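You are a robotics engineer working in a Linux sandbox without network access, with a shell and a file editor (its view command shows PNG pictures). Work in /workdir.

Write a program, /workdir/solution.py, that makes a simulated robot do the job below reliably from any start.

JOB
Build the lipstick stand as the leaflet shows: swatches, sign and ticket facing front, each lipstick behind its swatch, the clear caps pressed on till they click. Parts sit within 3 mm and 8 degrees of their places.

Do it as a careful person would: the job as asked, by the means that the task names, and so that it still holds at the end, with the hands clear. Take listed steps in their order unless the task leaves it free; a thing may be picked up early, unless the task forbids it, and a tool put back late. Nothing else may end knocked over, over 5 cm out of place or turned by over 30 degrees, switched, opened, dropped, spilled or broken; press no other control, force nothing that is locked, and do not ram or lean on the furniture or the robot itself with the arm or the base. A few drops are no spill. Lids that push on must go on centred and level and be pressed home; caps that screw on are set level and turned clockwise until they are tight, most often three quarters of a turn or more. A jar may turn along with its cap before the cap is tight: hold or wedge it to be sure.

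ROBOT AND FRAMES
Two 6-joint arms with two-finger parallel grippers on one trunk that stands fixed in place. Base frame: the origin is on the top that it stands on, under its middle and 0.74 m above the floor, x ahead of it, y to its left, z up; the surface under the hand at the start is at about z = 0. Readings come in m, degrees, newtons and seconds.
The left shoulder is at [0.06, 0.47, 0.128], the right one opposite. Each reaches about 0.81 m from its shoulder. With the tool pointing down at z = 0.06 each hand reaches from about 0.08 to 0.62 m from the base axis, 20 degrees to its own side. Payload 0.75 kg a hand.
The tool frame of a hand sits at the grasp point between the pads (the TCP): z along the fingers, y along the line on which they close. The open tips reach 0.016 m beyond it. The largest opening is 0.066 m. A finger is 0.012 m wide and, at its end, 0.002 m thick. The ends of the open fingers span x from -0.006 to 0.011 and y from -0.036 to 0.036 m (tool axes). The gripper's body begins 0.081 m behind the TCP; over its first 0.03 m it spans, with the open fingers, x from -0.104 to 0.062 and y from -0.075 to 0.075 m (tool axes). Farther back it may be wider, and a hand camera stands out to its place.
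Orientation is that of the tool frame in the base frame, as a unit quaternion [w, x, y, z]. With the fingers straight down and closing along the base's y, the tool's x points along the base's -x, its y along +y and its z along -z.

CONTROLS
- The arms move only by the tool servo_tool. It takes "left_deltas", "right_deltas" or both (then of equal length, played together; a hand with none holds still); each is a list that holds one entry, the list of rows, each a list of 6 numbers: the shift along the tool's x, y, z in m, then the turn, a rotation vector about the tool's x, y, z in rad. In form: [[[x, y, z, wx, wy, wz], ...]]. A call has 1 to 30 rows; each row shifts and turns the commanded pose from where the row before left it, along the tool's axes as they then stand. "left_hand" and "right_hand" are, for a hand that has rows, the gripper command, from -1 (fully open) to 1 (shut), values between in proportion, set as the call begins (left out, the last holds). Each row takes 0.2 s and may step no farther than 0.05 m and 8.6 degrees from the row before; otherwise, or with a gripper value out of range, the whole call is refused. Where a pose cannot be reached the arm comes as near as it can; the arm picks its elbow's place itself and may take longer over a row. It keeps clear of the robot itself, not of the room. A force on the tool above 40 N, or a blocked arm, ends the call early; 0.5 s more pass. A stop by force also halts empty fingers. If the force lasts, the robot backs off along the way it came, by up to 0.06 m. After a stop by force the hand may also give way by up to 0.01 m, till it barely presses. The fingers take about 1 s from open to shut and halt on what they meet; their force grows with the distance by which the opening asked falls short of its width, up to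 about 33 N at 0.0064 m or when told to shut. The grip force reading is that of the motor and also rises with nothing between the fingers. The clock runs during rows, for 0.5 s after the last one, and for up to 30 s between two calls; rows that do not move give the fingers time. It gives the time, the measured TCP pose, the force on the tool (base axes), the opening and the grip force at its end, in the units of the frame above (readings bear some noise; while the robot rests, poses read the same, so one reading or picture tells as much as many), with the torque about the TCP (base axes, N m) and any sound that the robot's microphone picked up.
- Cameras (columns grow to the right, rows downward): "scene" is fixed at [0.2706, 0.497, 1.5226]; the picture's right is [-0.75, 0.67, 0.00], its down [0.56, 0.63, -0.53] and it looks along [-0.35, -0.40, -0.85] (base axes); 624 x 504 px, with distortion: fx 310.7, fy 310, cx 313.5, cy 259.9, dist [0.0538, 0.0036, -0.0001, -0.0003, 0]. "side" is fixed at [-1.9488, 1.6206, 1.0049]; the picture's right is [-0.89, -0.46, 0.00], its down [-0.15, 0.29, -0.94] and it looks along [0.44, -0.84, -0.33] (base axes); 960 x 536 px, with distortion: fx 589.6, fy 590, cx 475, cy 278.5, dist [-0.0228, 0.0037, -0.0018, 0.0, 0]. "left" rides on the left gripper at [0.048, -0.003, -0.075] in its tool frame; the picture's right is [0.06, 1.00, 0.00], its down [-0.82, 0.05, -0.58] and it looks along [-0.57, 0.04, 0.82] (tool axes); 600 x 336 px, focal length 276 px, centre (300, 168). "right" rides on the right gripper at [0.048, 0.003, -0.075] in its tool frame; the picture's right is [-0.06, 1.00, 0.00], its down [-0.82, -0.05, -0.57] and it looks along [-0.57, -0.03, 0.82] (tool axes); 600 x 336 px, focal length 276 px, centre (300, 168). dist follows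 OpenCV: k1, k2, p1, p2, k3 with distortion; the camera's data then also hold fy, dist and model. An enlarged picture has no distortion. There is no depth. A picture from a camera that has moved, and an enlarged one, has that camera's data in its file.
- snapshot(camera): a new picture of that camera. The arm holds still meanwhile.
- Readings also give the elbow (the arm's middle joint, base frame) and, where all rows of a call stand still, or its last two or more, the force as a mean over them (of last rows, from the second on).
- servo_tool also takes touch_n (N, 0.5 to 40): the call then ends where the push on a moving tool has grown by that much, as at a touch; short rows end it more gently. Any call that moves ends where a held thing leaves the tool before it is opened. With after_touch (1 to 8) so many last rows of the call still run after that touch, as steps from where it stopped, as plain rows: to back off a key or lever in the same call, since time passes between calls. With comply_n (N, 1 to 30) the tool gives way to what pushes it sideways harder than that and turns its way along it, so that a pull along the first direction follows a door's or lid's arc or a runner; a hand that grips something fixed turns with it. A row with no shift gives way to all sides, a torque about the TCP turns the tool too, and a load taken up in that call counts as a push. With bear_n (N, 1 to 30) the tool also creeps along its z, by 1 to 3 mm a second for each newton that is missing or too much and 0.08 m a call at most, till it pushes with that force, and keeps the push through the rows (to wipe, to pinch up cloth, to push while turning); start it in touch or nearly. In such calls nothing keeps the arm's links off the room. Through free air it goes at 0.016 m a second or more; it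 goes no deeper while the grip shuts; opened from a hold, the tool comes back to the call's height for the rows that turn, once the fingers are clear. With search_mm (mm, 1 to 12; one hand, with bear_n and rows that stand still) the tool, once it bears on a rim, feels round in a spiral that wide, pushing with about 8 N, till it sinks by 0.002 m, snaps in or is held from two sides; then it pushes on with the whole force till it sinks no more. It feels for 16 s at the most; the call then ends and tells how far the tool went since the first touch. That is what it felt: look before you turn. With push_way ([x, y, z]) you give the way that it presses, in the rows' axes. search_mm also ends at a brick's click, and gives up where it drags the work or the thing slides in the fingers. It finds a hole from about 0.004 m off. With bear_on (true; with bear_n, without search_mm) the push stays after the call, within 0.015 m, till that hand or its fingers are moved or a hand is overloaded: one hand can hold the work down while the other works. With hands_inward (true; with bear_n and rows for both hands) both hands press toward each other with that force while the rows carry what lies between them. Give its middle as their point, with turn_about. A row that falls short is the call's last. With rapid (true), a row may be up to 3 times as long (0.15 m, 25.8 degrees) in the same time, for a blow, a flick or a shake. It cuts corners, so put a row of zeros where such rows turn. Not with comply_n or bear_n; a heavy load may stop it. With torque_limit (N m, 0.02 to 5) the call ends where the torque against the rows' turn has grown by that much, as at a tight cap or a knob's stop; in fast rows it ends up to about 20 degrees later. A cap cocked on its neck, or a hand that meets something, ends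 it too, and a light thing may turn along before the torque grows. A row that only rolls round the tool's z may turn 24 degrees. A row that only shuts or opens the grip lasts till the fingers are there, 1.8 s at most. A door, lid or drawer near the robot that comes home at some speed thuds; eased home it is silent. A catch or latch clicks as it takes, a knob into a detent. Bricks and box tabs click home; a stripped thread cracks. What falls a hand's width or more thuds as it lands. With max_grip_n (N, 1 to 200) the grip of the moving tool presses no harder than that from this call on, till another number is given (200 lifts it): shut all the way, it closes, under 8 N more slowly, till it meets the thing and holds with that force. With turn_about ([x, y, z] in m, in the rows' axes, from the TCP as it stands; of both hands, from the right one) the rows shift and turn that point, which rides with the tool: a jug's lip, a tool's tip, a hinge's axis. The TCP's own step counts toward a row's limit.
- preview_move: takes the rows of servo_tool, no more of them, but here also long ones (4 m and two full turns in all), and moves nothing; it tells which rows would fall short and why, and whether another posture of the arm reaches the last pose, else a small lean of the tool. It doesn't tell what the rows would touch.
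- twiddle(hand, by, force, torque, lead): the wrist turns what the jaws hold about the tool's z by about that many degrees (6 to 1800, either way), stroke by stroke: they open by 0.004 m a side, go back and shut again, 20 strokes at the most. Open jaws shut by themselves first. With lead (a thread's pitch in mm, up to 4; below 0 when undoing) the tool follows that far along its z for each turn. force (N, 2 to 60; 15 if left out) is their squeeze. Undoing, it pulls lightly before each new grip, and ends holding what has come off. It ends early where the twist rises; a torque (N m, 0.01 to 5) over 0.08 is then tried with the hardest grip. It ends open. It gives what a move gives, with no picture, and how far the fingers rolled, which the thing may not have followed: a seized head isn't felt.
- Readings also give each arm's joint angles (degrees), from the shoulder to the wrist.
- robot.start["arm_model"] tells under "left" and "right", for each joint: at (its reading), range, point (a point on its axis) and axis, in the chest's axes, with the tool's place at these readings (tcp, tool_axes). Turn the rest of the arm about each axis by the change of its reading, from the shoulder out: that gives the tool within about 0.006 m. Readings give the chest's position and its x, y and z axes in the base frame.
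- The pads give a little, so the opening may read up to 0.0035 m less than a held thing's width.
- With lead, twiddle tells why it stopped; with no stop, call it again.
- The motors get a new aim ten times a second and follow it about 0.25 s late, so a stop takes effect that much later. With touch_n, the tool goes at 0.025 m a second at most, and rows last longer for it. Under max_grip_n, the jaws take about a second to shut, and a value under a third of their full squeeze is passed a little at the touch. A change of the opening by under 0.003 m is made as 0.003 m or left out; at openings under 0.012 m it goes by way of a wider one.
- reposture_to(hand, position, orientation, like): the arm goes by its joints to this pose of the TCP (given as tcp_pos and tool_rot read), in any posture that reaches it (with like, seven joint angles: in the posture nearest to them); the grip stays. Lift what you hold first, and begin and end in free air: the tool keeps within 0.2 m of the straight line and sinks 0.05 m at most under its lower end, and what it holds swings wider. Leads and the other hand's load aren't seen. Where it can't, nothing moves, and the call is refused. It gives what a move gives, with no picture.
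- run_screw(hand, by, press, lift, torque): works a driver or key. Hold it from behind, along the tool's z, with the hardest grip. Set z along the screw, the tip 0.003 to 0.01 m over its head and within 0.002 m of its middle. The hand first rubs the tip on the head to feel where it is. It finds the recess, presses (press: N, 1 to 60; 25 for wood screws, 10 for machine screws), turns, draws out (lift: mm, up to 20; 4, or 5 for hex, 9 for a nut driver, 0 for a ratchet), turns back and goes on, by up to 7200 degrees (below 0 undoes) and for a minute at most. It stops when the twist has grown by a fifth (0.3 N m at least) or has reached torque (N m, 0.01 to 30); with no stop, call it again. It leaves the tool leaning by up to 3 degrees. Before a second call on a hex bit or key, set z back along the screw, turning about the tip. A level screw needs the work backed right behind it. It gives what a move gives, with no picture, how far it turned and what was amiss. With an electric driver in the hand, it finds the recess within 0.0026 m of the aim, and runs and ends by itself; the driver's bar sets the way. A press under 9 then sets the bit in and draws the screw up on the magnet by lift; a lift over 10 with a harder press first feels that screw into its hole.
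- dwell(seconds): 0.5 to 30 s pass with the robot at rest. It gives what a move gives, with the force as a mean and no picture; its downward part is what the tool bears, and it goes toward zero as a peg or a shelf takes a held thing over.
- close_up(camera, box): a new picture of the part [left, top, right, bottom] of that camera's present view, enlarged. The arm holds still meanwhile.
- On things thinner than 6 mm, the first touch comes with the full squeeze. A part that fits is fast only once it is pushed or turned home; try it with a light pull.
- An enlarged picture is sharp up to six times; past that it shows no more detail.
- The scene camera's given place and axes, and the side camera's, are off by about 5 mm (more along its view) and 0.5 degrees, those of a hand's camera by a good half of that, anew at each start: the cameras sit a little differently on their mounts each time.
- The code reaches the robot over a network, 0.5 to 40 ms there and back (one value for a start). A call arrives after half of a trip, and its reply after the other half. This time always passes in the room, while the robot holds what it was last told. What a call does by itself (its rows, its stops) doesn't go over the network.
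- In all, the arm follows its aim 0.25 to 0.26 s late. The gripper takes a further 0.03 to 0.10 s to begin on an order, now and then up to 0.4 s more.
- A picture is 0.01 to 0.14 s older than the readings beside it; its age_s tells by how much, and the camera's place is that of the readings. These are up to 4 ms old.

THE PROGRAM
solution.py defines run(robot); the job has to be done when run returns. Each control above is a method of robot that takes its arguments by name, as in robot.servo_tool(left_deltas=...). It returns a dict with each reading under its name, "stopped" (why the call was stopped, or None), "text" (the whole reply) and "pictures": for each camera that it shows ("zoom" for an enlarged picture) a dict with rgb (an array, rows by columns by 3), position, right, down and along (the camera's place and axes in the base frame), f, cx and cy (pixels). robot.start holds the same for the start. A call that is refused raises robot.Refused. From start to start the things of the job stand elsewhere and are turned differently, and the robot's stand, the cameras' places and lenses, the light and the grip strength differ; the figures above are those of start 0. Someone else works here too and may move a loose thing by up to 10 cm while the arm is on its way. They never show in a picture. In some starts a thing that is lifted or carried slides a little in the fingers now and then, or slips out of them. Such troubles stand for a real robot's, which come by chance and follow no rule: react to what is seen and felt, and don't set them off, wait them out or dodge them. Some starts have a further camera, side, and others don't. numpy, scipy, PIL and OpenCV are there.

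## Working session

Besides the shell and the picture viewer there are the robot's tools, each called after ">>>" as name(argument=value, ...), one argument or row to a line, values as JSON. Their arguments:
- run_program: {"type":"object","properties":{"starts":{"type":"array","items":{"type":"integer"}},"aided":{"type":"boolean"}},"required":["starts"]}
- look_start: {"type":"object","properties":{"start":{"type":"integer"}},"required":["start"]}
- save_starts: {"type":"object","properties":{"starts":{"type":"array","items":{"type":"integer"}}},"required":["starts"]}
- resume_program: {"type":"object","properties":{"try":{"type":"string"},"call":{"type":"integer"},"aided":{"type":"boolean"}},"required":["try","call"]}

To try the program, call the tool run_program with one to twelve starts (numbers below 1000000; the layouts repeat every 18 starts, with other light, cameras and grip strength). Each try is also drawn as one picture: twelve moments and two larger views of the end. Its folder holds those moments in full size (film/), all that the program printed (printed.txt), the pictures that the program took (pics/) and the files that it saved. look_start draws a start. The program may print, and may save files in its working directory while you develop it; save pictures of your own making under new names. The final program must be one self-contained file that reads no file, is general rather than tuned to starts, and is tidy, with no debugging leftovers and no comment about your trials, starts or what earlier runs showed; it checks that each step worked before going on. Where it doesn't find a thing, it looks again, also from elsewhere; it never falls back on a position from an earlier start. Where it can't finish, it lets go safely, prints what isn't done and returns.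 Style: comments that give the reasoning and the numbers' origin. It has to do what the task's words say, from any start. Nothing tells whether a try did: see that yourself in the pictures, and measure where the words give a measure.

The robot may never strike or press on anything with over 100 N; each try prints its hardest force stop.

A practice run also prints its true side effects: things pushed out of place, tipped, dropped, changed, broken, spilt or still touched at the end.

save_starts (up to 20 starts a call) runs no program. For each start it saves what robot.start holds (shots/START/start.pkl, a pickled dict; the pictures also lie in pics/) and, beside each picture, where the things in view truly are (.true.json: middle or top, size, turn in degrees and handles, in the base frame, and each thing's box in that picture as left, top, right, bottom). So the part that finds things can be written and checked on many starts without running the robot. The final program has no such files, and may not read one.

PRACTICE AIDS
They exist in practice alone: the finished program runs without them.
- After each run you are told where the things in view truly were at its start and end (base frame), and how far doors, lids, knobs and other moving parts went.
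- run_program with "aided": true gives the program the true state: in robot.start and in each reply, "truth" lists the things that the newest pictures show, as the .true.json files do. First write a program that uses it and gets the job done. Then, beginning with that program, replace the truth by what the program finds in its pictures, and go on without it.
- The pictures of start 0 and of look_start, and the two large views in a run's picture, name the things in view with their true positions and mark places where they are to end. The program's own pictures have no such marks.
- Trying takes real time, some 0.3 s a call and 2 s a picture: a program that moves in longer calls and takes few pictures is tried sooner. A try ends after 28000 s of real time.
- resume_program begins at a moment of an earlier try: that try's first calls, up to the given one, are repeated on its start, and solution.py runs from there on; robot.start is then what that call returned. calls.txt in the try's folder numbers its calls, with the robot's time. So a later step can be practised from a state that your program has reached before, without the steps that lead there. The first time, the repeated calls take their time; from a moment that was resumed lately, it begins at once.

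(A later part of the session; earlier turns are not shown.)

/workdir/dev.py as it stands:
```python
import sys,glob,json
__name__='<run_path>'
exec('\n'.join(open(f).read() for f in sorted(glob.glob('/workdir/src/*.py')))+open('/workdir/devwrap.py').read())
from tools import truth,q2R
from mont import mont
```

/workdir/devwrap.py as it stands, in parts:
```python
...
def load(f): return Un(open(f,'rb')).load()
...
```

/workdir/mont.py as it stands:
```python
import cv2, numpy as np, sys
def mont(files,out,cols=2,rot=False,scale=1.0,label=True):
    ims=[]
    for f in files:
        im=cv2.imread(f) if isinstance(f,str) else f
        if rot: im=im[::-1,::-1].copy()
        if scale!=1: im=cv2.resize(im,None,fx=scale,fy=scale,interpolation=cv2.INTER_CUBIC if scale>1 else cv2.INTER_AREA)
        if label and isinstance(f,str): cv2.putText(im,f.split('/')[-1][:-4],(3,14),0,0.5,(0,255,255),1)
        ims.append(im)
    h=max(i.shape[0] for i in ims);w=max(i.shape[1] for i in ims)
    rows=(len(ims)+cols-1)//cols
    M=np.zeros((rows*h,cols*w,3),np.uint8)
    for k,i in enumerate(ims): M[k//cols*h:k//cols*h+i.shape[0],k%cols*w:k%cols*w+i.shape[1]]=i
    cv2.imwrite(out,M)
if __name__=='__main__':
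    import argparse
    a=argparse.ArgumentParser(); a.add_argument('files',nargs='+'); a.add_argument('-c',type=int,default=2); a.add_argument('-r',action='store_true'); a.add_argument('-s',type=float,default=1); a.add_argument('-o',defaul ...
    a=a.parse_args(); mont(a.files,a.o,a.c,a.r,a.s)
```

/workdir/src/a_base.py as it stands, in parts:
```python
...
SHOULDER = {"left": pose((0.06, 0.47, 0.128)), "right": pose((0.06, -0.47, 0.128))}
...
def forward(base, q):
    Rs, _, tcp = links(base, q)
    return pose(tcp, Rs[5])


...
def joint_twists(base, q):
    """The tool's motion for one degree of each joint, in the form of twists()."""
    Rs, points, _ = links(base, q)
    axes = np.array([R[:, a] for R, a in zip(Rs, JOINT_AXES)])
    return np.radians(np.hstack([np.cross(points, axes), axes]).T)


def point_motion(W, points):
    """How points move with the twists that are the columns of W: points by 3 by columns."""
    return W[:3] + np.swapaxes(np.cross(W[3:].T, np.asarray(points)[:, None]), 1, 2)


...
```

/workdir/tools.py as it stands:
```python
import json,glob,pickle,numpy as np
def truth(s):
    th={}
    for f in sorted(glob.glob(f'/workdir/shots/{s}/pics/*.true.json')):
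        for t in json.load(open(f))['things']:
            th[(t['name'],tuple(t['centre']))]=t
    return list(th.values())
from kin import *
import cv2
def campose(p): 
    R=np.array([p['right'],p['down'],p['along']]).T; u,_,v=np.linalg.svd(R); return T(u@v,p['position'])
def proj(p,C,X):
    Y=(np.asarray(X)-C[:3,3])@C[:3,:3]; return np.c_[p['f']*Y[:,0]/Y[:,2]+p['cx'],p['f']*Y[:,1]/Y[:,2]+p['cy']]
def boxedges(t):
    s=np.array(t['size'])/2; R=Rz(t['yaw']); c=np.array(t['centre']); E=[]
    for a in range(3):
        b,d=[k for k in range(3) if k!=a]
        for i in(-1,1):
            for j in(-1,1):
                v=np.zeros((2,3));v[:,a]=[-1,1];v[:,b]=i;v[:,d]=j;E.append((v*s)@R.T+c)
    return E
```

View /workdir/tmp/m.png

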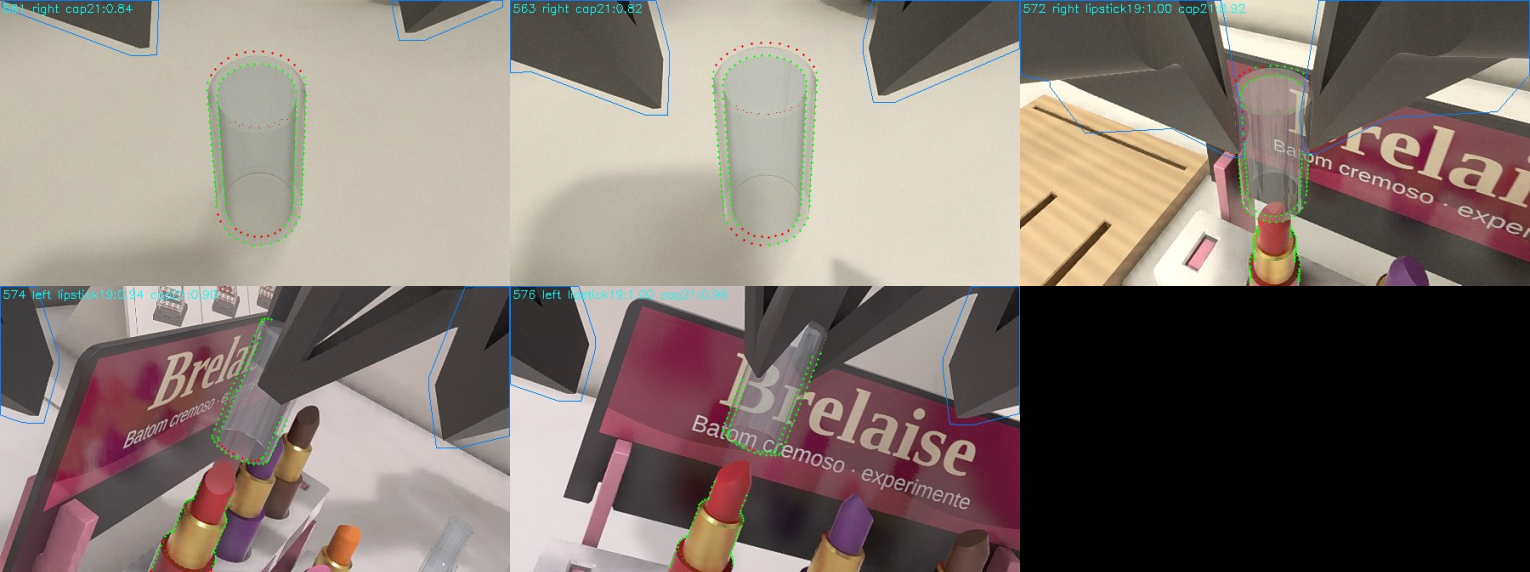

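```bash
cd /workdir && cat > t.py <<'E'
from dev import *
import re
for s in range(18):
    for t in truth(s):
        if 'cap' in t.get('name',''): print(s,t)
for s,a,b in ((7,700,713),(8,810,819),(9,612,619),(10,541,548)):
    L=[l for l in pickle.load(open(f'runs/020_start{s}/lags.pkl','rb')) if l[6]<a+5 and l[0]=='right'][-1]; print(s,L[6],L[2])
    q=L[2]; J=joint_twists(SHOULDER['right'],q); p=forward(SHOULDER['right'],q)@[0.003,0,.04,1]
    print(' torque per N',-np.degrees(point_motion(J,p[None,:3])[0,2]).round(3)*10,'/10')
    for l in open(f'runs/020_start{s}/log.txt'):
        m=re.match(r'\[(\d+) .*?\] ((press|SOUND).*)',l)
        if m and a<=int(m.group(1))<=b: print('  ',m.group(2)[:140])
E
python t.py
```

```text
1 {'name': 'lipstick cap', 'centre': [0.093, -0.074, 0.022], 'size': [0.021, 0.021, 0.043], 'yaw': -75.0, 'tilt': 0, 'foot_top_z': [0.0, 0.043], 'box': [278, 318, 285, 329]}
2 {'name': 'lipstick cap', 'centre': [0.283, -0.416, 0.022], 'size': [0.021, 0.021, 0.043], 'yaw': -106.0, 'tilt': 0, 'foot_top_z': [0.0, 0.043]}
3 {'name': 'lipstick cap', 'centre': [0.341, -0.167, 0.022], 'size': [0.021, 0.021, 0.043], 'yaw': -126.0, 'tilt': 0, 'foot_top_z': [0.0, 0.043], 'box': [215, 290, 222, 301]}
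4 {'name': 'lipstick cap', 'centre': [0.278, -0.195, 0.022], 'size': [0.021, 0.021, 0.043], 'yaw': -80.0, 'tilt': 0, 'foot_top_z': [0.0, 0.043]}
5 {'name': 'lipstick cap', 'centre': [0.083, -0.237, 0.022], 'size': [0.021, 0.021, 0.043], 'yaw': -82.0, 'tilt': 0, 'foot_top_z': [0.0, 0.043], 'box': [275, 301, 281, 312]}
6 {'name': 'lipstick cap', 'centre': [0.231, -0.195, 0.022], 'size': [0.021, 0.021, 0.043], 'yaw': -121.0, 'tilt': 0, 'foot_top_z': [0.0, 0.043], 'box': [224, 328, 234, 343]}
8 {'name': 'lipstick cap', 'centre': [0.098, -0.016, 0.022], 'size': [0.021, 0.021, 0.043], 'yaw': -95.0, 'tilt': 0, 'foot_top_z': [0.0, 0.043], 'box': [245, 321, 251, 332]}
9 {'name': 'lipstick cap', 'centre': [0.261, -0.254, 0.022], 'size': [0.021, 0.021, 0.043], 'yaw': -104.0, 'tilt': 0, 'foot_top_z': [0.0, 0.043], 'box': [260, 306, 265, 316]}
10 {'name': 'lipstick cap', 'centre': [0.123, -0.093, 0.022], 'size': [0.021, 0.021, 0.043], 'yaw': -63.0, 'tilt': 0, 'foot_top_z': [0.0, 0.043], 'box': [266, 311, 272, 322]}
13 {'name': 'lipstick cap', 'centre': [0.258, -0.251, 0.022], 'size': [0.021, 0.021, 0.043], 'yaw': -103.0, 'tilt': 0, 'foot_top_z': [0.0, 0.043], 'box': [259, 295, 266, 305]}
14 {'name': 'lipstick cap', 'centre': [0.086, -0.218, 0.022], 'size': [0.021, 0.021, 0.043], 'yaw': -107.0, 'tilt': 0, 'foot_top_z': [0.0, 0.043], 'box': [278, 307, 283, 317]}
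16 {'name': 'lipstick cap', 'centre': [0.121, -0.129, 0.022], 'size': [0.021, 0.021, 0.043], 'yaw': -97.0, 'tilt': 0, 'foot_top_z': [0.0, 0.043]}
17 {'name': 'lipstick cap', 'centre': [0.241, -0.213, 0.022], 'size': [0.021, 0.021, 0.043], 'yaw': -76.0, 'tilt': 0, 'foot_top_z': [0.0, 0.043], 'box': [280, 304, 285, 313]}
7 698 [ 71.29  22.68  67.89 -12.04  70.51  34.48]
 torque per N [-0.    5.46  3.75  0.46  0.74 -0.  ] /10
   press 4 dq [ 0.02 -0.18  0.4  -0.13 -0.47 -0.13] mm [ 0.18  0.01 -0.33] F [1.8, 6.8, 12.7] w=19.9
   press 8 dq [-0.07 -0.19  0.36  0.11 -0.12 -0.07] mm [-0.2  -1.21 -0.5 ] F [0.9, 3.4, 13.4] w=19.9
   press 12 dq [-0.08 -0.12  0.18  0.2   0.48 -0.04] mm [-0.82 -2.71 -0.65] F [-1.4, -3.0, 15.5] w=19.9
   press 16 dq [-0.04 -0.13  0.31  0.11  0.47  0.04] mm [-0.99 -3.19 -1.24] F [1.9, 5.6, 22.0] w=19.9
   SOUND heard: snap
   press 20 dq [-0.09  0.26  0.36  0.52  1.08  0.18] mm [-2.92 -5.52 -5.88] F [-0.8, 1.0, 20.8] w=19.9
   press 24 dq [-0.18  0.43  1.13  0.51  1.09 -0.04] mm [ -3.39  -9.45 -12.16] F [0.4, 3.4, 23.6] w=19.9
   press 28 dq [-0.2   0.91  1.32  0.71  1.15 -0.13] mm [ -4.42 -10.55 -17.73] F [1.2, 3.7, 22.5] w=19.9
8 801 [  4.84 -16.05  99.37   2.19  93.2    2.73]
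 torque per N [-0.    2.84  3.09 -0.09  0.12 -0.  ] /10
   press 4 dq [ 0.    0.06 -0.02  0.03  0.05  0.11] mm [ 0.1   0.19 -0.31] F [-0.8, 2.8, 9.0] w=19.5
   press 8 dq [-0.01  0.    0.07  0.05  0.06 -0.14] mm [-0.1   0.57 -0.42] F [-1.4, 2.3, 13.6] w=19.5
   press 12 dq [-0.08 -0.01  0.11  0.24  0.25 -0.23] mm [-0.13  1.43 -0.35] F [0.1, 0.1, 17.7] w=19.5
   press 16 dq [-0.03 -0.03  0.15  0.13  0.26 -0.27] mm [-0.31  1.72 -0.56] F [0.3, 0.1, 19.1] w=19.5
   SOUND heard: snap
   press 20 dq [-0.07  0.05  0.21  0.17  0.23 -0.24] mm [-0.51  1.8  -1.47] F [1.7, -4.2, 24.7] w=19.5
   press 24 dq [-0.05  0.1   0.14 -0.02  0.44 -0.24] mm [-1.17  2.17 -1.69] F [0.5, -0.1, 27.4] w=19.6
   press 28 dq [-0.15  0.17  0.23 -0.04  0.57 -0.35] mm [-2.26  2.72 -2.82] F [2.0, -5.6, 33.2] w=19.6
9 590 [ 61.78  30.14  55.83 -12.11  77.21  29.17]
 torque per N [-0.    5.68  3.66  0.48  0.66  0.  ] /10
   press 4 dq [ 0.02 -0.16  0.4  -0.15  0.05  0.44] mm [-0.58 -1.73 -0.92] F [3.8, 9.0, 12.5] w=19.5
   press 8 dq [-0.07 -0.11  0.29  0.1   0.23  0.04] mm [-0.73 -2.08 -1.01] F [3.8, 7.9, 14.7] w=19.5
   press 12 dq [-0.   -0.2   0.47 -0.08  0.5   0.17] mm [-1.58 -3.63 -1.43] F [0.5, 0.7, 16.9] w=19.5
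   press 16 dq [-0.02 -0.13  0.34  0.    0.65  0.22] mm [-1.66 -3.64 -1.42] F [2.4, 4.1, 20.3] w=19.5
   SOUND heard: snap
   press 20 dq [-0.09 -0.11  0.46  0.1   0.73  0.14] mm [-1.91 -4.54 -2.52] F [3.8, 6.6, 27.2] w=19.5
   press 24 dq [-0.09 -0.03  0.96  0.2   1.07  0.21] mm [-3.95 -7.48 -6.71] F [-0.5, 0.0, 25.8] w=19.5
   press 28 dq [-0.16 -0.09  1.03  0.4   1.35  0.07] mm [-4.68 -8.8  -7.  ] F [-0.8, -1.3, 28.9] w=19.5
10 534 [67.3  28.96 56.85 -7.4  73.63 23.06]
 torque per N [-0.    5.78  3.81  0.28  0.81 -0.  ] /10
   press 4 dq [-0.04 -0.03  0.17  0.09 -0.07 -0.05] mm [-0.18 -0.43 -0.79] F [1.3, 2.5, 7.1] w=19.7
   press 8 dq [-0.06 -0.05  0.24  0.19 -0.04 -0.09] mm [-0.47 -0.76 -1.08] F [2.2, 3.7, 12.6] w=19.7
   SOUND heard: snap
   press 12 dq [-0.06 -0.03  0.34  0.19  0.17 -0.05] mm [-0.98 -1.98 -2.13] F [1.8, 5.6, 18.0] w=19.7
   press 16 dq [ 0.01 -0.03  0.33  0.09  0.43  0.02] mm [-1.59 -2.77 -2.29] F [1.3, 2.4, 21.1] w=19.7
   press 20 dq [-0.   -0.05  0.37  0.3   0.75 -0.12] mm [-2.72 -3.85 -2.74] F [0.5, 0.9, 23.0] w=19.7
   press 24 dq [ 0.06  0.03  0.35  0.29  1.02 -0.07] mm [-3.61 -4.57 -3.59] F [2.7, 4.2, 27.1] w=19.7
```

```bash
cd /workdir && wc -l src/*.py && cat src/a_base.py
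```

```text
  162 src/a_base.py
  275 src/b_shapes.py
  364 src/c_filter.py
  278 src/d_motion.py
  137 src/e_cell.py
  299 src/f_find.py
  374 src/g_job.py
 1889 total
"""Builds the lipstick stand of the leaflet, step by step.

The arms are soft and their readings are degrees off, while the parts fit with under a millimetre
of play. So the program keeps one Kalman filter over the errors of both arms and the poses of all
parts, and feeds it by fitting the parts' edges to the pictures of the two hand cameras. Every
grip, and every insertion, is aimed from a picture taken just before it and checked after it.

Units are metres, radians inside formulas and degrees for joints and the named angles. Sizes of
the parts and of the gripper were measured on enlarged pictures of them.
"""
import functools
import itertools

import cv2
import numpy as np
from scipy.optimize import linear_sum_assignment
from scipy.sparse.csgraph import dijkstra
from scipy.spatial.transform import Rotation

# ----------------------------------------------------------------------------------------------
# Poses and the arm's kinematics
# ----------------------------------------------------------------------------------------------
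MM = 0.001
HANDS = ("left", "right")
UP = np.array([0.0, 0.0, 1.0])
DOWN = np.diag([-1.0, 1.0, -1.0])  # the tool pointing down, its camera toward the robot
norm = np.linalg.norm
inv = np.linalg.inv


def turn(axis, degrees):
    """Rotation matrix about x, y or z (0, 1, 2); for an array of angles, a stack of them."""
    a = np.radians(degrees)
    R = np.zeros(np.shape(a) + (3, 3))
    i, j = (axis + 1) % 3, (axis + 2) % 3
    R[..., axis, axis] = 1
    R[..., i, i] = R[..., j, j] = np.cos(a)
    R[..., j, i] = np.sin(a)
    R[..., i, j] = -np.sin(a)
    return R


def pose(p=(0, 0, 0), R=np.eye(3)):
    """A pose as a 4 x 4 matrix; for stacks of positions or rotations, a stack of them."""
    M = np.zeros(np.broadcast_shapes(np.shape(p)[:-1], R.shape[:-2]) + (4, 4))
    M[..., :3, :3], M[..., :3, 3], M[..., 3, 3] = R, p, 1
    return M


def nudge(step):
    """The pose of a step given as shift and rotation vector."""
    return pose(step[:3], Rotation.from_rotvec(step[3:]).as_matrix())


def step_of(M):
    return np.r_[M[:3, 3], Rotation.from_matrix(M[:3, :3]).as_rotvec()]


def place(M, points):
    """Points of a pose's frame in the outer frame; a stack of poses gives a stack of point sets."""
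    shift = M[:3, 3] if M.ndim == 2 else M[..., None, :3, 3]
    return np.asarray(points) @ np.swapaxes(M[..., :3, :3], -1, -2) + shift


def raised(M, height):
    return pose(np.multiply.outer(height, UP)) @ M


def dot(a, b):
    return np.einsum("...i,...i->...", a, b)


def unit(v):
    v = np.asarray(v, float)
    return v / np.sqrt(dot(v, v) + 1e-24)[..., None]


def heading(M):
    return np.degrees(np.arctan2(M[1, 0], M[0, 0]))


def lean(M):
    """Degrees between a pose's z axis and the vertical."""
    return np.degrees(np.arccos(np.clip(M[2, 2], -1, 1)))


def twists(M):
    """The motions (velocity at the base origin, spin) of six small steps along a pose's axes."""
    R = M[:3, :3]
    return np.block([[R, np.cross(M[:3, 3], R.T).T], [np.zeros((3, 3)), R]])


def rigid(position, axes):
    """A pose from rounded axes, given as rows."""
    return pose(position, Rotation.from_matrix(np.transpose(axes)).as_matrix())


# Link lengths as arm_model gives them. Joints here are waist, shoulder, elbow, forearm roll,
# wrist bend and wrist roll, counted alike for both arms; base is the pose of the shoulder.
SHOULDER = {"left": pose((0.06, 0.47, 0.128)), "right": pose((0.06, -0.47, 0.128))}
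UPPER_ARM, ELBOW_OFFSET, FOREARM, HAND = 0.3, 0.06, 0.3, 0.1997
JOINT_AXES = (2, 1, 1, 2, 1, 2)


def links(base, q):
    """Rotations and points of the six joints, and the TCP; q may be a stack of postures."""
    q = np.asarray(q, float)
    turns = [base[:3, :3]] + [turn(axis, q[..., i]) for i, axis in enumerate(JOINT_AXES)]
    Rs = list(itertools.accumulate(turns, np.matmul))[1:]
    shoulder = np.broadcast_to(base[:3, 3], q.shape[:-1] + (3,))
    elbow = shoulder + Rs[1] @ [ELBOW_OFFSET, 0, UPPER_ARM]
    wrist = elbow + Rs[2][..., 2] * FOREARM
    return Rs, [shoulder, shoulder, elbow, wrist, wrist, wrist], wrist + Rs[5][..., 2] * HAND


def forward(base, q):
    Rs, _, tcp = links(base, q)
    return pose(tcp, Rs[5])


def inverse(base, M):
    """Joint angles, elbow up, for a tool pose or a stack of them. Out of reach the arm is straight."""
    M = inv(base) @ M
    w = M[..., :3, 3] - M[..., :3, 2] * HAND
    upper, offset = np.hypot(UPPER_ARM, ELBOW_OFFSET), np.arctan2(ELBOW_OFFSET, UPPER_ARM)
    bend = np.arccos(np.clip(((w * w).sum(-1) - upper ** 2 - FOREARM ** 2) / (2 * upper * FOREARM), -1, 1))
    rise = (np.arctan2(np.hypot(w[..., 0], w[..., 1]), w[..., 2]) - offset
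            - np.arctan2(FOREARM * np.sin(bend), upper + FOREARM * np.cos(bend)))
    arm = np.degrees([np.arctan2(w[..., 1], w[..., 0]), rise, bend + offset])
    W = np.swapaxes(turn(2, arm[0]) @ turn(1, arm[1] + arm[2]), -1, -2) @ M[..., :3, :3]
    wrist = np.degrees([np.arctan2(W[..., 1, 2], W[..., 0, 2]), np.arccos(np.clip(W[..., 2, 2], -1, 1)),
                        np.arctan2(W[..., 2, 1], -W[..., 2, 0])])
    return np.stack([*arm, *wrist], -1)


def joint_twists(base, q):
    """The tool's motion for one degree of each joint, in the form of twists()."""
    Rs, points, _ = links(base, q)
    axes = np.array([R[:, a] for R, a in zip(Rs, JOINT_AXES)])
    return np.radians(np.hstack([np.cross(points, axes), axes]).T)


def point_motion(W, points):
    """How points move with the twists that are the columns of W: points by 3 by columns."""
    return W[:3] + np.swapaxes(np.cross(W[3:].T, np.asarray(points)[:, None]), 1, 2)


def weight_moments(q):
    """The moment of the arm's weight about each joint, in kg m. The masses at the elbow, the wrist
    and the TCP are estimates; what counts is how the moments change with the posture."""
    _, points, tcp = links(pose(), q + np.vstack([np.zeros(6), np.eye(6)]))
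    heights = (0.8 * points[2] + 1.2 * points[3] + 0.45 * tcp)[:, 2]
    return np.degrees(heights[1:] - heights[0])


def joint_room(q):
    """Degrees that a posture has to spare. The bounds lie inside the joints' ranges and keep off the
    stretched elbow (11) and wrist (0); rolled far, the hand's large bracket nears the forearm."""
    room = np.minimum(q - [-120, -70, 22, -130, 15, -168], [120, 66, 165, 130, 120, 168] - q).min(-1)
    return np.minimum(room, np.interp(np.abs(q[..., 5]), (80, 130), (120, 95)) - q[..., 4])
```

```bash
cd /workdir && cat src/b_shapes.py
```

```text
# ----------------------------------------------------------------------------------------------
# Shapes: solids for clearance and hiding, edges for finding and fitting
# ----------------------------------------------------------------------------------------------
# How an edge shows: as any change, as a dark outline, as a dark opening, as a faint fold.
ANY, DARK, HOLE, CREASE = range(4)
# The columns of an edge sample. A cylinder's flank is kept as a point on its axis and a radius.
POINT, TANGENT, FACE1, FACE2, KIND, NUMBER, RADIUS = slice(0, 3), slice(3, 6), slice(6, 9), slice(9, 12), 12, 13, 14


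class Shape:
    """A rigid thing in its own frame. Sizes are passed in millimetres and kept in metres."""

    def __init__(self, clear=False):
        self.boxes, self.cylinders, self.clear = [], [], clear
        self.edges = np.zeros((0, 15))

    def add_edge(self, points, tangent, face1, face2, kind, radius=0):
        vectors = [np.broadcast_to(unit(v), points.shape) for v in (tangent, face1, face2)]
        number = self.edges[-1, NUMBER] + 1 if len(self.edges) else 0
        rows = np.hstack([points * MM, *vectors, np.tile([kind, number, radius * MM], (len(points), 1))])
        self.edges = np.vstack([self.edges, rows])

    def line(self, a, b, face1, face2, kind=ANY, trim=1.5, radius=0):
        a, b = np.array(a, float), np.array(b, float)
        length = norm(b - a)
        trim = min(trim, 0.35 * length)
        along = np.linspace(trim, length - trim, int(np.clip(length / 2, 2, 50)))
        self.add_edge(a + along[:, None] * unit(b - a), b - a, face1, face2, kind, radius)

    def ring(self, centre, radius, face=UP, kind=ANY):
        """A circle round a vertical axis: a rim of a cylinder, or (HOLE) of an opening."""
        a = np.linspace(0, 2 * np.pi, 32, endpoint=False)
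        for out in np.split(np.c_[np.cos(a), np.sin(a), 0 * a], 4):
            self.add_edge(centre + radius * out, np.cross(UP, out), face, -out if kind == HOLE else out, kind)

    def slot(self, x, y, z, width, length):
        corners = np.array([(-1, -1, 0), (1, -1, 0), (1, 1, 0), (-1, 1, 0)]) * [width / 2, length / 2, 0] + [x, y, z]
        for a, b in zip(corners, np.roll(corners, -1, 0)):
            self.line(a, b, UP, np.cross(UP, b - a), HOLE)

    def imprint(self, xs, y, zs):
        """A printed rectangle on a face that looks to the front."""
        corners = np.array([(xs[0], y, zs[0]), (xs[1], y, zs[0]), (xs[1], y, zs[1]), (xs[0], y, zs[1])])
        for a, b in zip(corners, np.roll(corners, -1, 0)):
            self.line(a, b, (0, -1, 0), 0 * UP)

    def prism(self, outline, axis, low, high, kind=ANY, trim=1.5):
        """The edges of an anticlockwise outline that is drawn out along an axis."""
        along = np.eye(3)[axis]
        corners = np.array(outline, float) @ np.eye(3)[[(axis + 1) % 3, (axis + 2) % 3]]
        sides = np.roll(corners, -1, 0) - corners
        normals = np.cross(sides, along)
        for k, corner in enumerate(corners):
            for level, face in ((low, -along), (high, along)):
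                start = corner + level * along
                self.line(start, start + sides[k], face, normals[k], kind, trim)
            if trim < 2 and sides[k] @ normals[k - 1] < 0:  # a wide trim marks rounded corners
                self.line(corner + low * along, corner + high * along, normals[k - 1], normals[k], kind)

    def box(self, xs, ys, zs):
        self.boxes.append(np.array([xs, ys, zs], float).T * MM)
        return self

    def block(self, width, depth, low, high, kind=ANY, trim=1.5):
        x, y = width / 2, depth / 2
        self.prism([(-x, -y), (x, -y), (x, y), (-x, y)], 2, low, high, kind, trim)
        return self.box((-x, x), (-y, y), (low, high))

    def cylinder(self, radius, low, high):
        self.cylinders.append((radius * MM, low * MM, high * MM))
        return self

    def flanks(self, radius, low, high):
        for side in (-1, 1):
            self.line((0, 0, low), (0, 0, high), 0 * UP, 0 * UP, radius=side * radius)

    def seen_from(self, eye, edges):
        """For an eye in the shape's frame, or a column of eyes: where those edge samples lie, which
        of them face it, and which are mere folds between two faces that it both sees."""
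        sight, radius, hole = eye - edges[:, POINT], edges[:, RADIUS], edges[:, KIND] == HOLE
        grazing = 0.03 * np.sqrt(dot(sight, sight))
        front1, front2 = (dot(sight, edges[:, face]) > grazing for face in (FACE1, FACE2))
        points, facing = np.broadcast_to(edges[:, POINT], sight.shape), front1 | (front2 & ~hole)
        if radius.any():
            x, y = sight[..., 0], sight[..., 1]
            angle = np.arctan2(y, x) + np.arccos(np.clip(radius / (np.hypot(x, y) + 1e-9), -1, 1))
            points = points + radius[:, None] * np.stack([np.cos(angle), np.sin(angle), 0 * x], -1)
            facing = np.where(radius != 0, np.hypot(x, y) > 2 * np.abs(radius), facing)
        return points, facing, front1 & front2 & ~hole

    def distance(self, points):
        """Signed distance of points from the solids."""
        gaps = [np.maximum(low - points, points - high) for low, high in self.boxes]
        for radius, low, high in self.cylinders:
            z = points[..., 2]
            gaps.append(np.stack([norm(points[..., :2], axis=-1) - radius, low - z, z - high], -1))
        return np.min([norm(np.maximum(g, 0), axis=-1) + np.minimum(g.max(-1), 0) for g in gaps], 0)

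    def hides(self, eye, points, grow):
        """Which points lie behind the solids, grown by that much, as seen from the eye."""
        ray = points - eye + 1e-12
        hidden = np.zeros(ray.shape[:-1], bool)
        for low, high in self.boxes:
            t0, t1 = (low - grow - eye) / ray, (high + grow - eye) / ray
            hidden |= np.maximum(np.minimum(t0, t1).max(-1), 0) < np.minimum(np.maximum(t0, t1).min(-1), 1)
        for radius, low, high in self.cylinders:
            a, b, c = ((u * v)[..., :2].sum(-1) for u, v in ((ray, ray), (ray, eye), (eye, eye)))
            half = np.sqrt(np.maximum(b * b - a * (c - (radius + grow) ** 2), 0))
            t0, t1 = (low - grow - eye[..., 2]) / ray[..., 2], (high + grow - eye[..., 2]) / ray[..., 2]
            enter = np.maximum((-b - half) / a, np.minimum(t0, t1))
            leave = np.minimum((-b + half) / a, np.maximum(t0, t1))
            hidden |= np.maximum(enter, 0) < np.minimum(leave, 1)
        return hidden

    def pieces(self):
        """The corner points of each solid."""
        around = turn(2, np.arange(0, 360, 30))[:, :, 0]
        return ([np.array(list(itertools.product(*box.T))) for box in self.boxes]
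                + [np.vstack([r * around + low * UP, r * around + high * UP]) for r, low, high in self.cylinders])

    def corners(self):
        return np.vstack(self.pieces())

    def bounds(self):
        return self.corners.min(0), self.corners.max(0)

    def skin(self):
        """Points on the shape, close enough together to stand for it in a test of clearance."""
        straight = self.edges[(self.edges[:, KIND] != HOLE) & (self.edges[:, RADIUS] == 0), POINT]
        return np.vstack([self.corners, straight[::len(straight) // 70 + 1]])


# A part's frame has x to the right, y to the back and z up as the stand is seen from the front.
PLINTH_TOP, PANEL_X, PANEL_Y, TICKET_Y, CUP_X, CUP_Y = 22, 85, 25, -66, 75, -58.5
LOW_STEP, HIGH_STEP, NOTCH = (0, -34, 16), (0, 8, 56), (0, 41.5, 80)  # where parts rest on a panel
HOLE_PITCH, HOLE_FLOOR, COLLAR = 46.7, 4, 32  # in a bar, and the height of a lipstick's case
TICKET_DEPTH, CUP_DEPTH, RACK_TOP = 10, 5, 18


def plinth_shape():
    s = Shape().block(220, 170, 2, PLINTH_TOP, DARK, trim=6)
    for side in (-1, 1):
        s.slot(side * PANEL_X, PANEL_Y, PLINTH_TOP, 6.9, 81)
        s.ring((side * CUP_X, CUP_Y, PLINTH_TOP), 18.8, kind=HOLE)
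    s.slot(0, TICKET_Y, PLINTH_TOP, 71.5, 4.4)
    return s


def panel_shape():
    """The origin is on the shoulder, over the middle of the tenon."""
    s = Shape()
    s.prism([(-55, 0), (-40, 0), (-40, -14), (40, -14), (40, 0), (55, 0), (55, 110), (43.7, 110), (43.7, 90),
             (39.3, 90), (39.3, 110), (29, 110), (29, 56), (16, 56), (16, 70.5), (0, 70.5), (0, 56), (-13, 56),
             (-13, 16), (-26, 16), (-26, 30.5), (-42, 30.5), (-42, 16), (-55, 16)], 0, -3, 3)
    for ys, zs in (((-40, 40), (-14, 16)), ((-55, 55), (0, 16)), ((-42, -26), (0, 30.5)), ((-13, 55), (0, 56)),
                   ((0, 16), (0, 70.5)), ((29, 55), (0, 110))):
        s.box((-3, 3), ys, zs)
    return s


def bar_shape():
    s = Shape().block(200, 38, 0, 16, trim=4)
    for x in (-HOLE_PITCH, 0, HOLE_PITCH):
        s.ring((x, 0, 15.7), 11.3, kind=HOLE)
        s.imprint((x - 17, x + 17), -19, (2, 14))
    for side in (-1, 1):
        s.slot(side * PANEL_X, 0, 15.6, 7.7, 17.8)
    return s


def sign_shape():
    """Its two slits straddle the panels' posts."""
    s = Shape().box((-100, 100), (-1.5, 1.5), (0, 85))
    slit = [(side * PANEL_X + dx, z) for side in (1, -1) for dx, z in ((3.75, 0), (3.75, 10), (-3.75, 10), (-3.75, 0))]
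    outline = [(-100, 82), (-97, 85), (97, 85), (100, 82), (100, 0), *slit, (-100, 0)]
    s.prism([(z, x) for x, z in outline], 1, -1.5, 1.5)
    s.imprint((-96, 96), -1.5, (29, 82.5))
    return s


def lipstick_shape():
    s = Shape().cylinder(10, 0, COLLAR).cylinder(8, COLLAR, 48).cylinder(6, 48, 68)
    for radius, low, high in ((10, 0, COLLAR), (8, COLLAR + 2, 48), (6, 50, 59)):
        s.flanks(radius, low, high)
    s.ring((0, 0, 0), 10, -UP)
    s.ring((0, 0, COLLAR), 10)
    s.ring((0, 0, 48), 8)
    return s


def cap_shape():
    s = Shape(clear=True).cylinder(10.5, 0, 43)
    for radius, top in ((10.5, 43), (8.5, 41)):  # the bore shows more strongly than the outside
        s.flanks(radius, 0, top)
        s.ring((0, 0, 0), radius, -UP)
        s.ring((0, 0, top), radius)
    return s


def cup_shape():
    s = Shape().cylinder(17.8, 0, 42)
    s.flanks(17.8, 0, 42)
    s.ring((0, 0, 0), 17.8, -UP)
    s.ring((0, 0, 42), 17.8)
    s.ring((0, 0, 41.5), 15, kind=HOLE)
    return s


PLINTH, PANEL, BAR, SIGN = plinth_shape(), panel_shape(), bar_shape(), sign_shape()
LIPSTICK, CAP, CUP = lipstick_shape(), cap_shape(), cup_shape()
TICKET = Shape().block(70, 3, 0, 40)

PINCH = np.array([3, 0, 10]) * MM  # the fingers touch with their last 12 mm; this is the middle of that
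# The edges of a finger that its own camera sees against the room: the near outer edge, the tip of
# the inner face and that face's far edge, each with its outward side. y counts from the inner face.
FINGER_EDGES = (((8.3, 1.9, 15.6), (14, 13.9, -12.4), (1, 0, 1)),
                ((8.3, 0, 15.6), (-1.5, 0, 15.7), (0, -1, 0)),
                ((-1.5, 0, 15.7), (-19.5, 5, -33.9), (0, -1, 0)))
# Convex pieces of a finger (blade, knuckle, root), as sections: z, x from, x to, y from, y to.
FINGER_PIECES = (((16.2, -2, 8.5, 0, 1.8), (-35, -18.5, 21, 4, 16.5)),
                 ((-27, 12, 22, 3, 15), (-36, 12, 27.5, 3, 18), (-46, 8, 27, 3, 18)),
                 ((-35, -18.5, 21, 4, 16.5), (-52, -22, 22, 4, 40), (-62, -22, 22, 4, 40)))
# Sections that enclose the whole finger, and balls (x, y, z, radius) that enclose the rest of the
# hand: rail, camera, the large bracket opposite it, motor and wrist.
FINGER_HULL = np.array([(-81, -22, 22, 0, 22), (-60, -22, 27, 4, 19), (-35, -20, 27.5, 4, 18),
                        (-12, -12, 16, 2, 13), (16, -2, 8.5, 0, 2)])
HAND_BALLS = MM * np.array([(x, y, -98, 18) for x in (-9, 9) for y in range(-60, 61, 20)]
                           + [(49, 0, -84, 17), (34, 0, -96, 14), (-84, -12, -126, 27), (-84, 12, -126, 27),
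                              (-48, 0, -135, 24), (0, 0, -130, 33), (0, 0, -165, 35), (0, 0, -200, 42)])


def finger_shape(width):
    s = Shape()
    for side in (-1, 1):
        mirror, half = np.array([1, side, 1]), np.array([0, width / MM / 2, 0])
        for a, b, out in FINGER_EDGES:
            a, b, out = (a + half) * mirror, (b + half) * mirror, out * mirror
            for start, end in ((a, (a + b) / 2), ((a + b) / 2, b)):
                s.line(start, end, out, out, DARK, trim=1)
    return s


def finger_sections(levels):
    return zip(levels, *(np.interp(levels, FINGER_HULL[:, 0], column) for column in FINGER_HULL.T[1:]))


def hand_shape(width):
    """The hand as solids, for the other arm to keep off and to look past."""
    s = Shape().box((-27, 27), (-78, 78), (-116, -81)).box((27, 66), (-17, 17), (-110, -67))
    s.box((-111, 0), (-39, 39), (-160, -99)).cylinder(42, -240, -110)
    sections, half = list(finger_sections((16, 9, 1, -9, -21, -36, -81))), width / MM / 2
    for (top, _, _, inner, _), (bottom, x0, x1, _, outer) in zip(sections, sections[1:]):
        s.box((x0, x1), (half + inner, half + outer), (bottom, top))
        s.box((x0, x1), (-half - outer, -half - inner), (bottom, top))
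    return s


def finger_pieces(width):
    """The corner points of each convex piece of both fingers, in the tool frame."""
    return [np.array([(x * MM, side * (y * MM + width / 2), z * MM)
                      for z, x0, x1, y0, y1 in piece for x in (x0, x1) for y in (y0, y1)])
            for side in (-1, 1) for piece in FINGER_PIECES]


def finger_points(width):
    """Points over the surface of both fingers, in the tool frame."""
    sections = finger_sections((16, 11, 5, -2, -10, -19, -29, -40, -52, -66))
    one = MM * np.array([(x, y, z) for z, x0, x1, y0, y1 in sections
                         for x in np.linspace(x0, x1, 4) for y in (y0, y1)]) + [0, width / 2, 0]
    return np.vstack([one, one * [1, -1, 1]])
```

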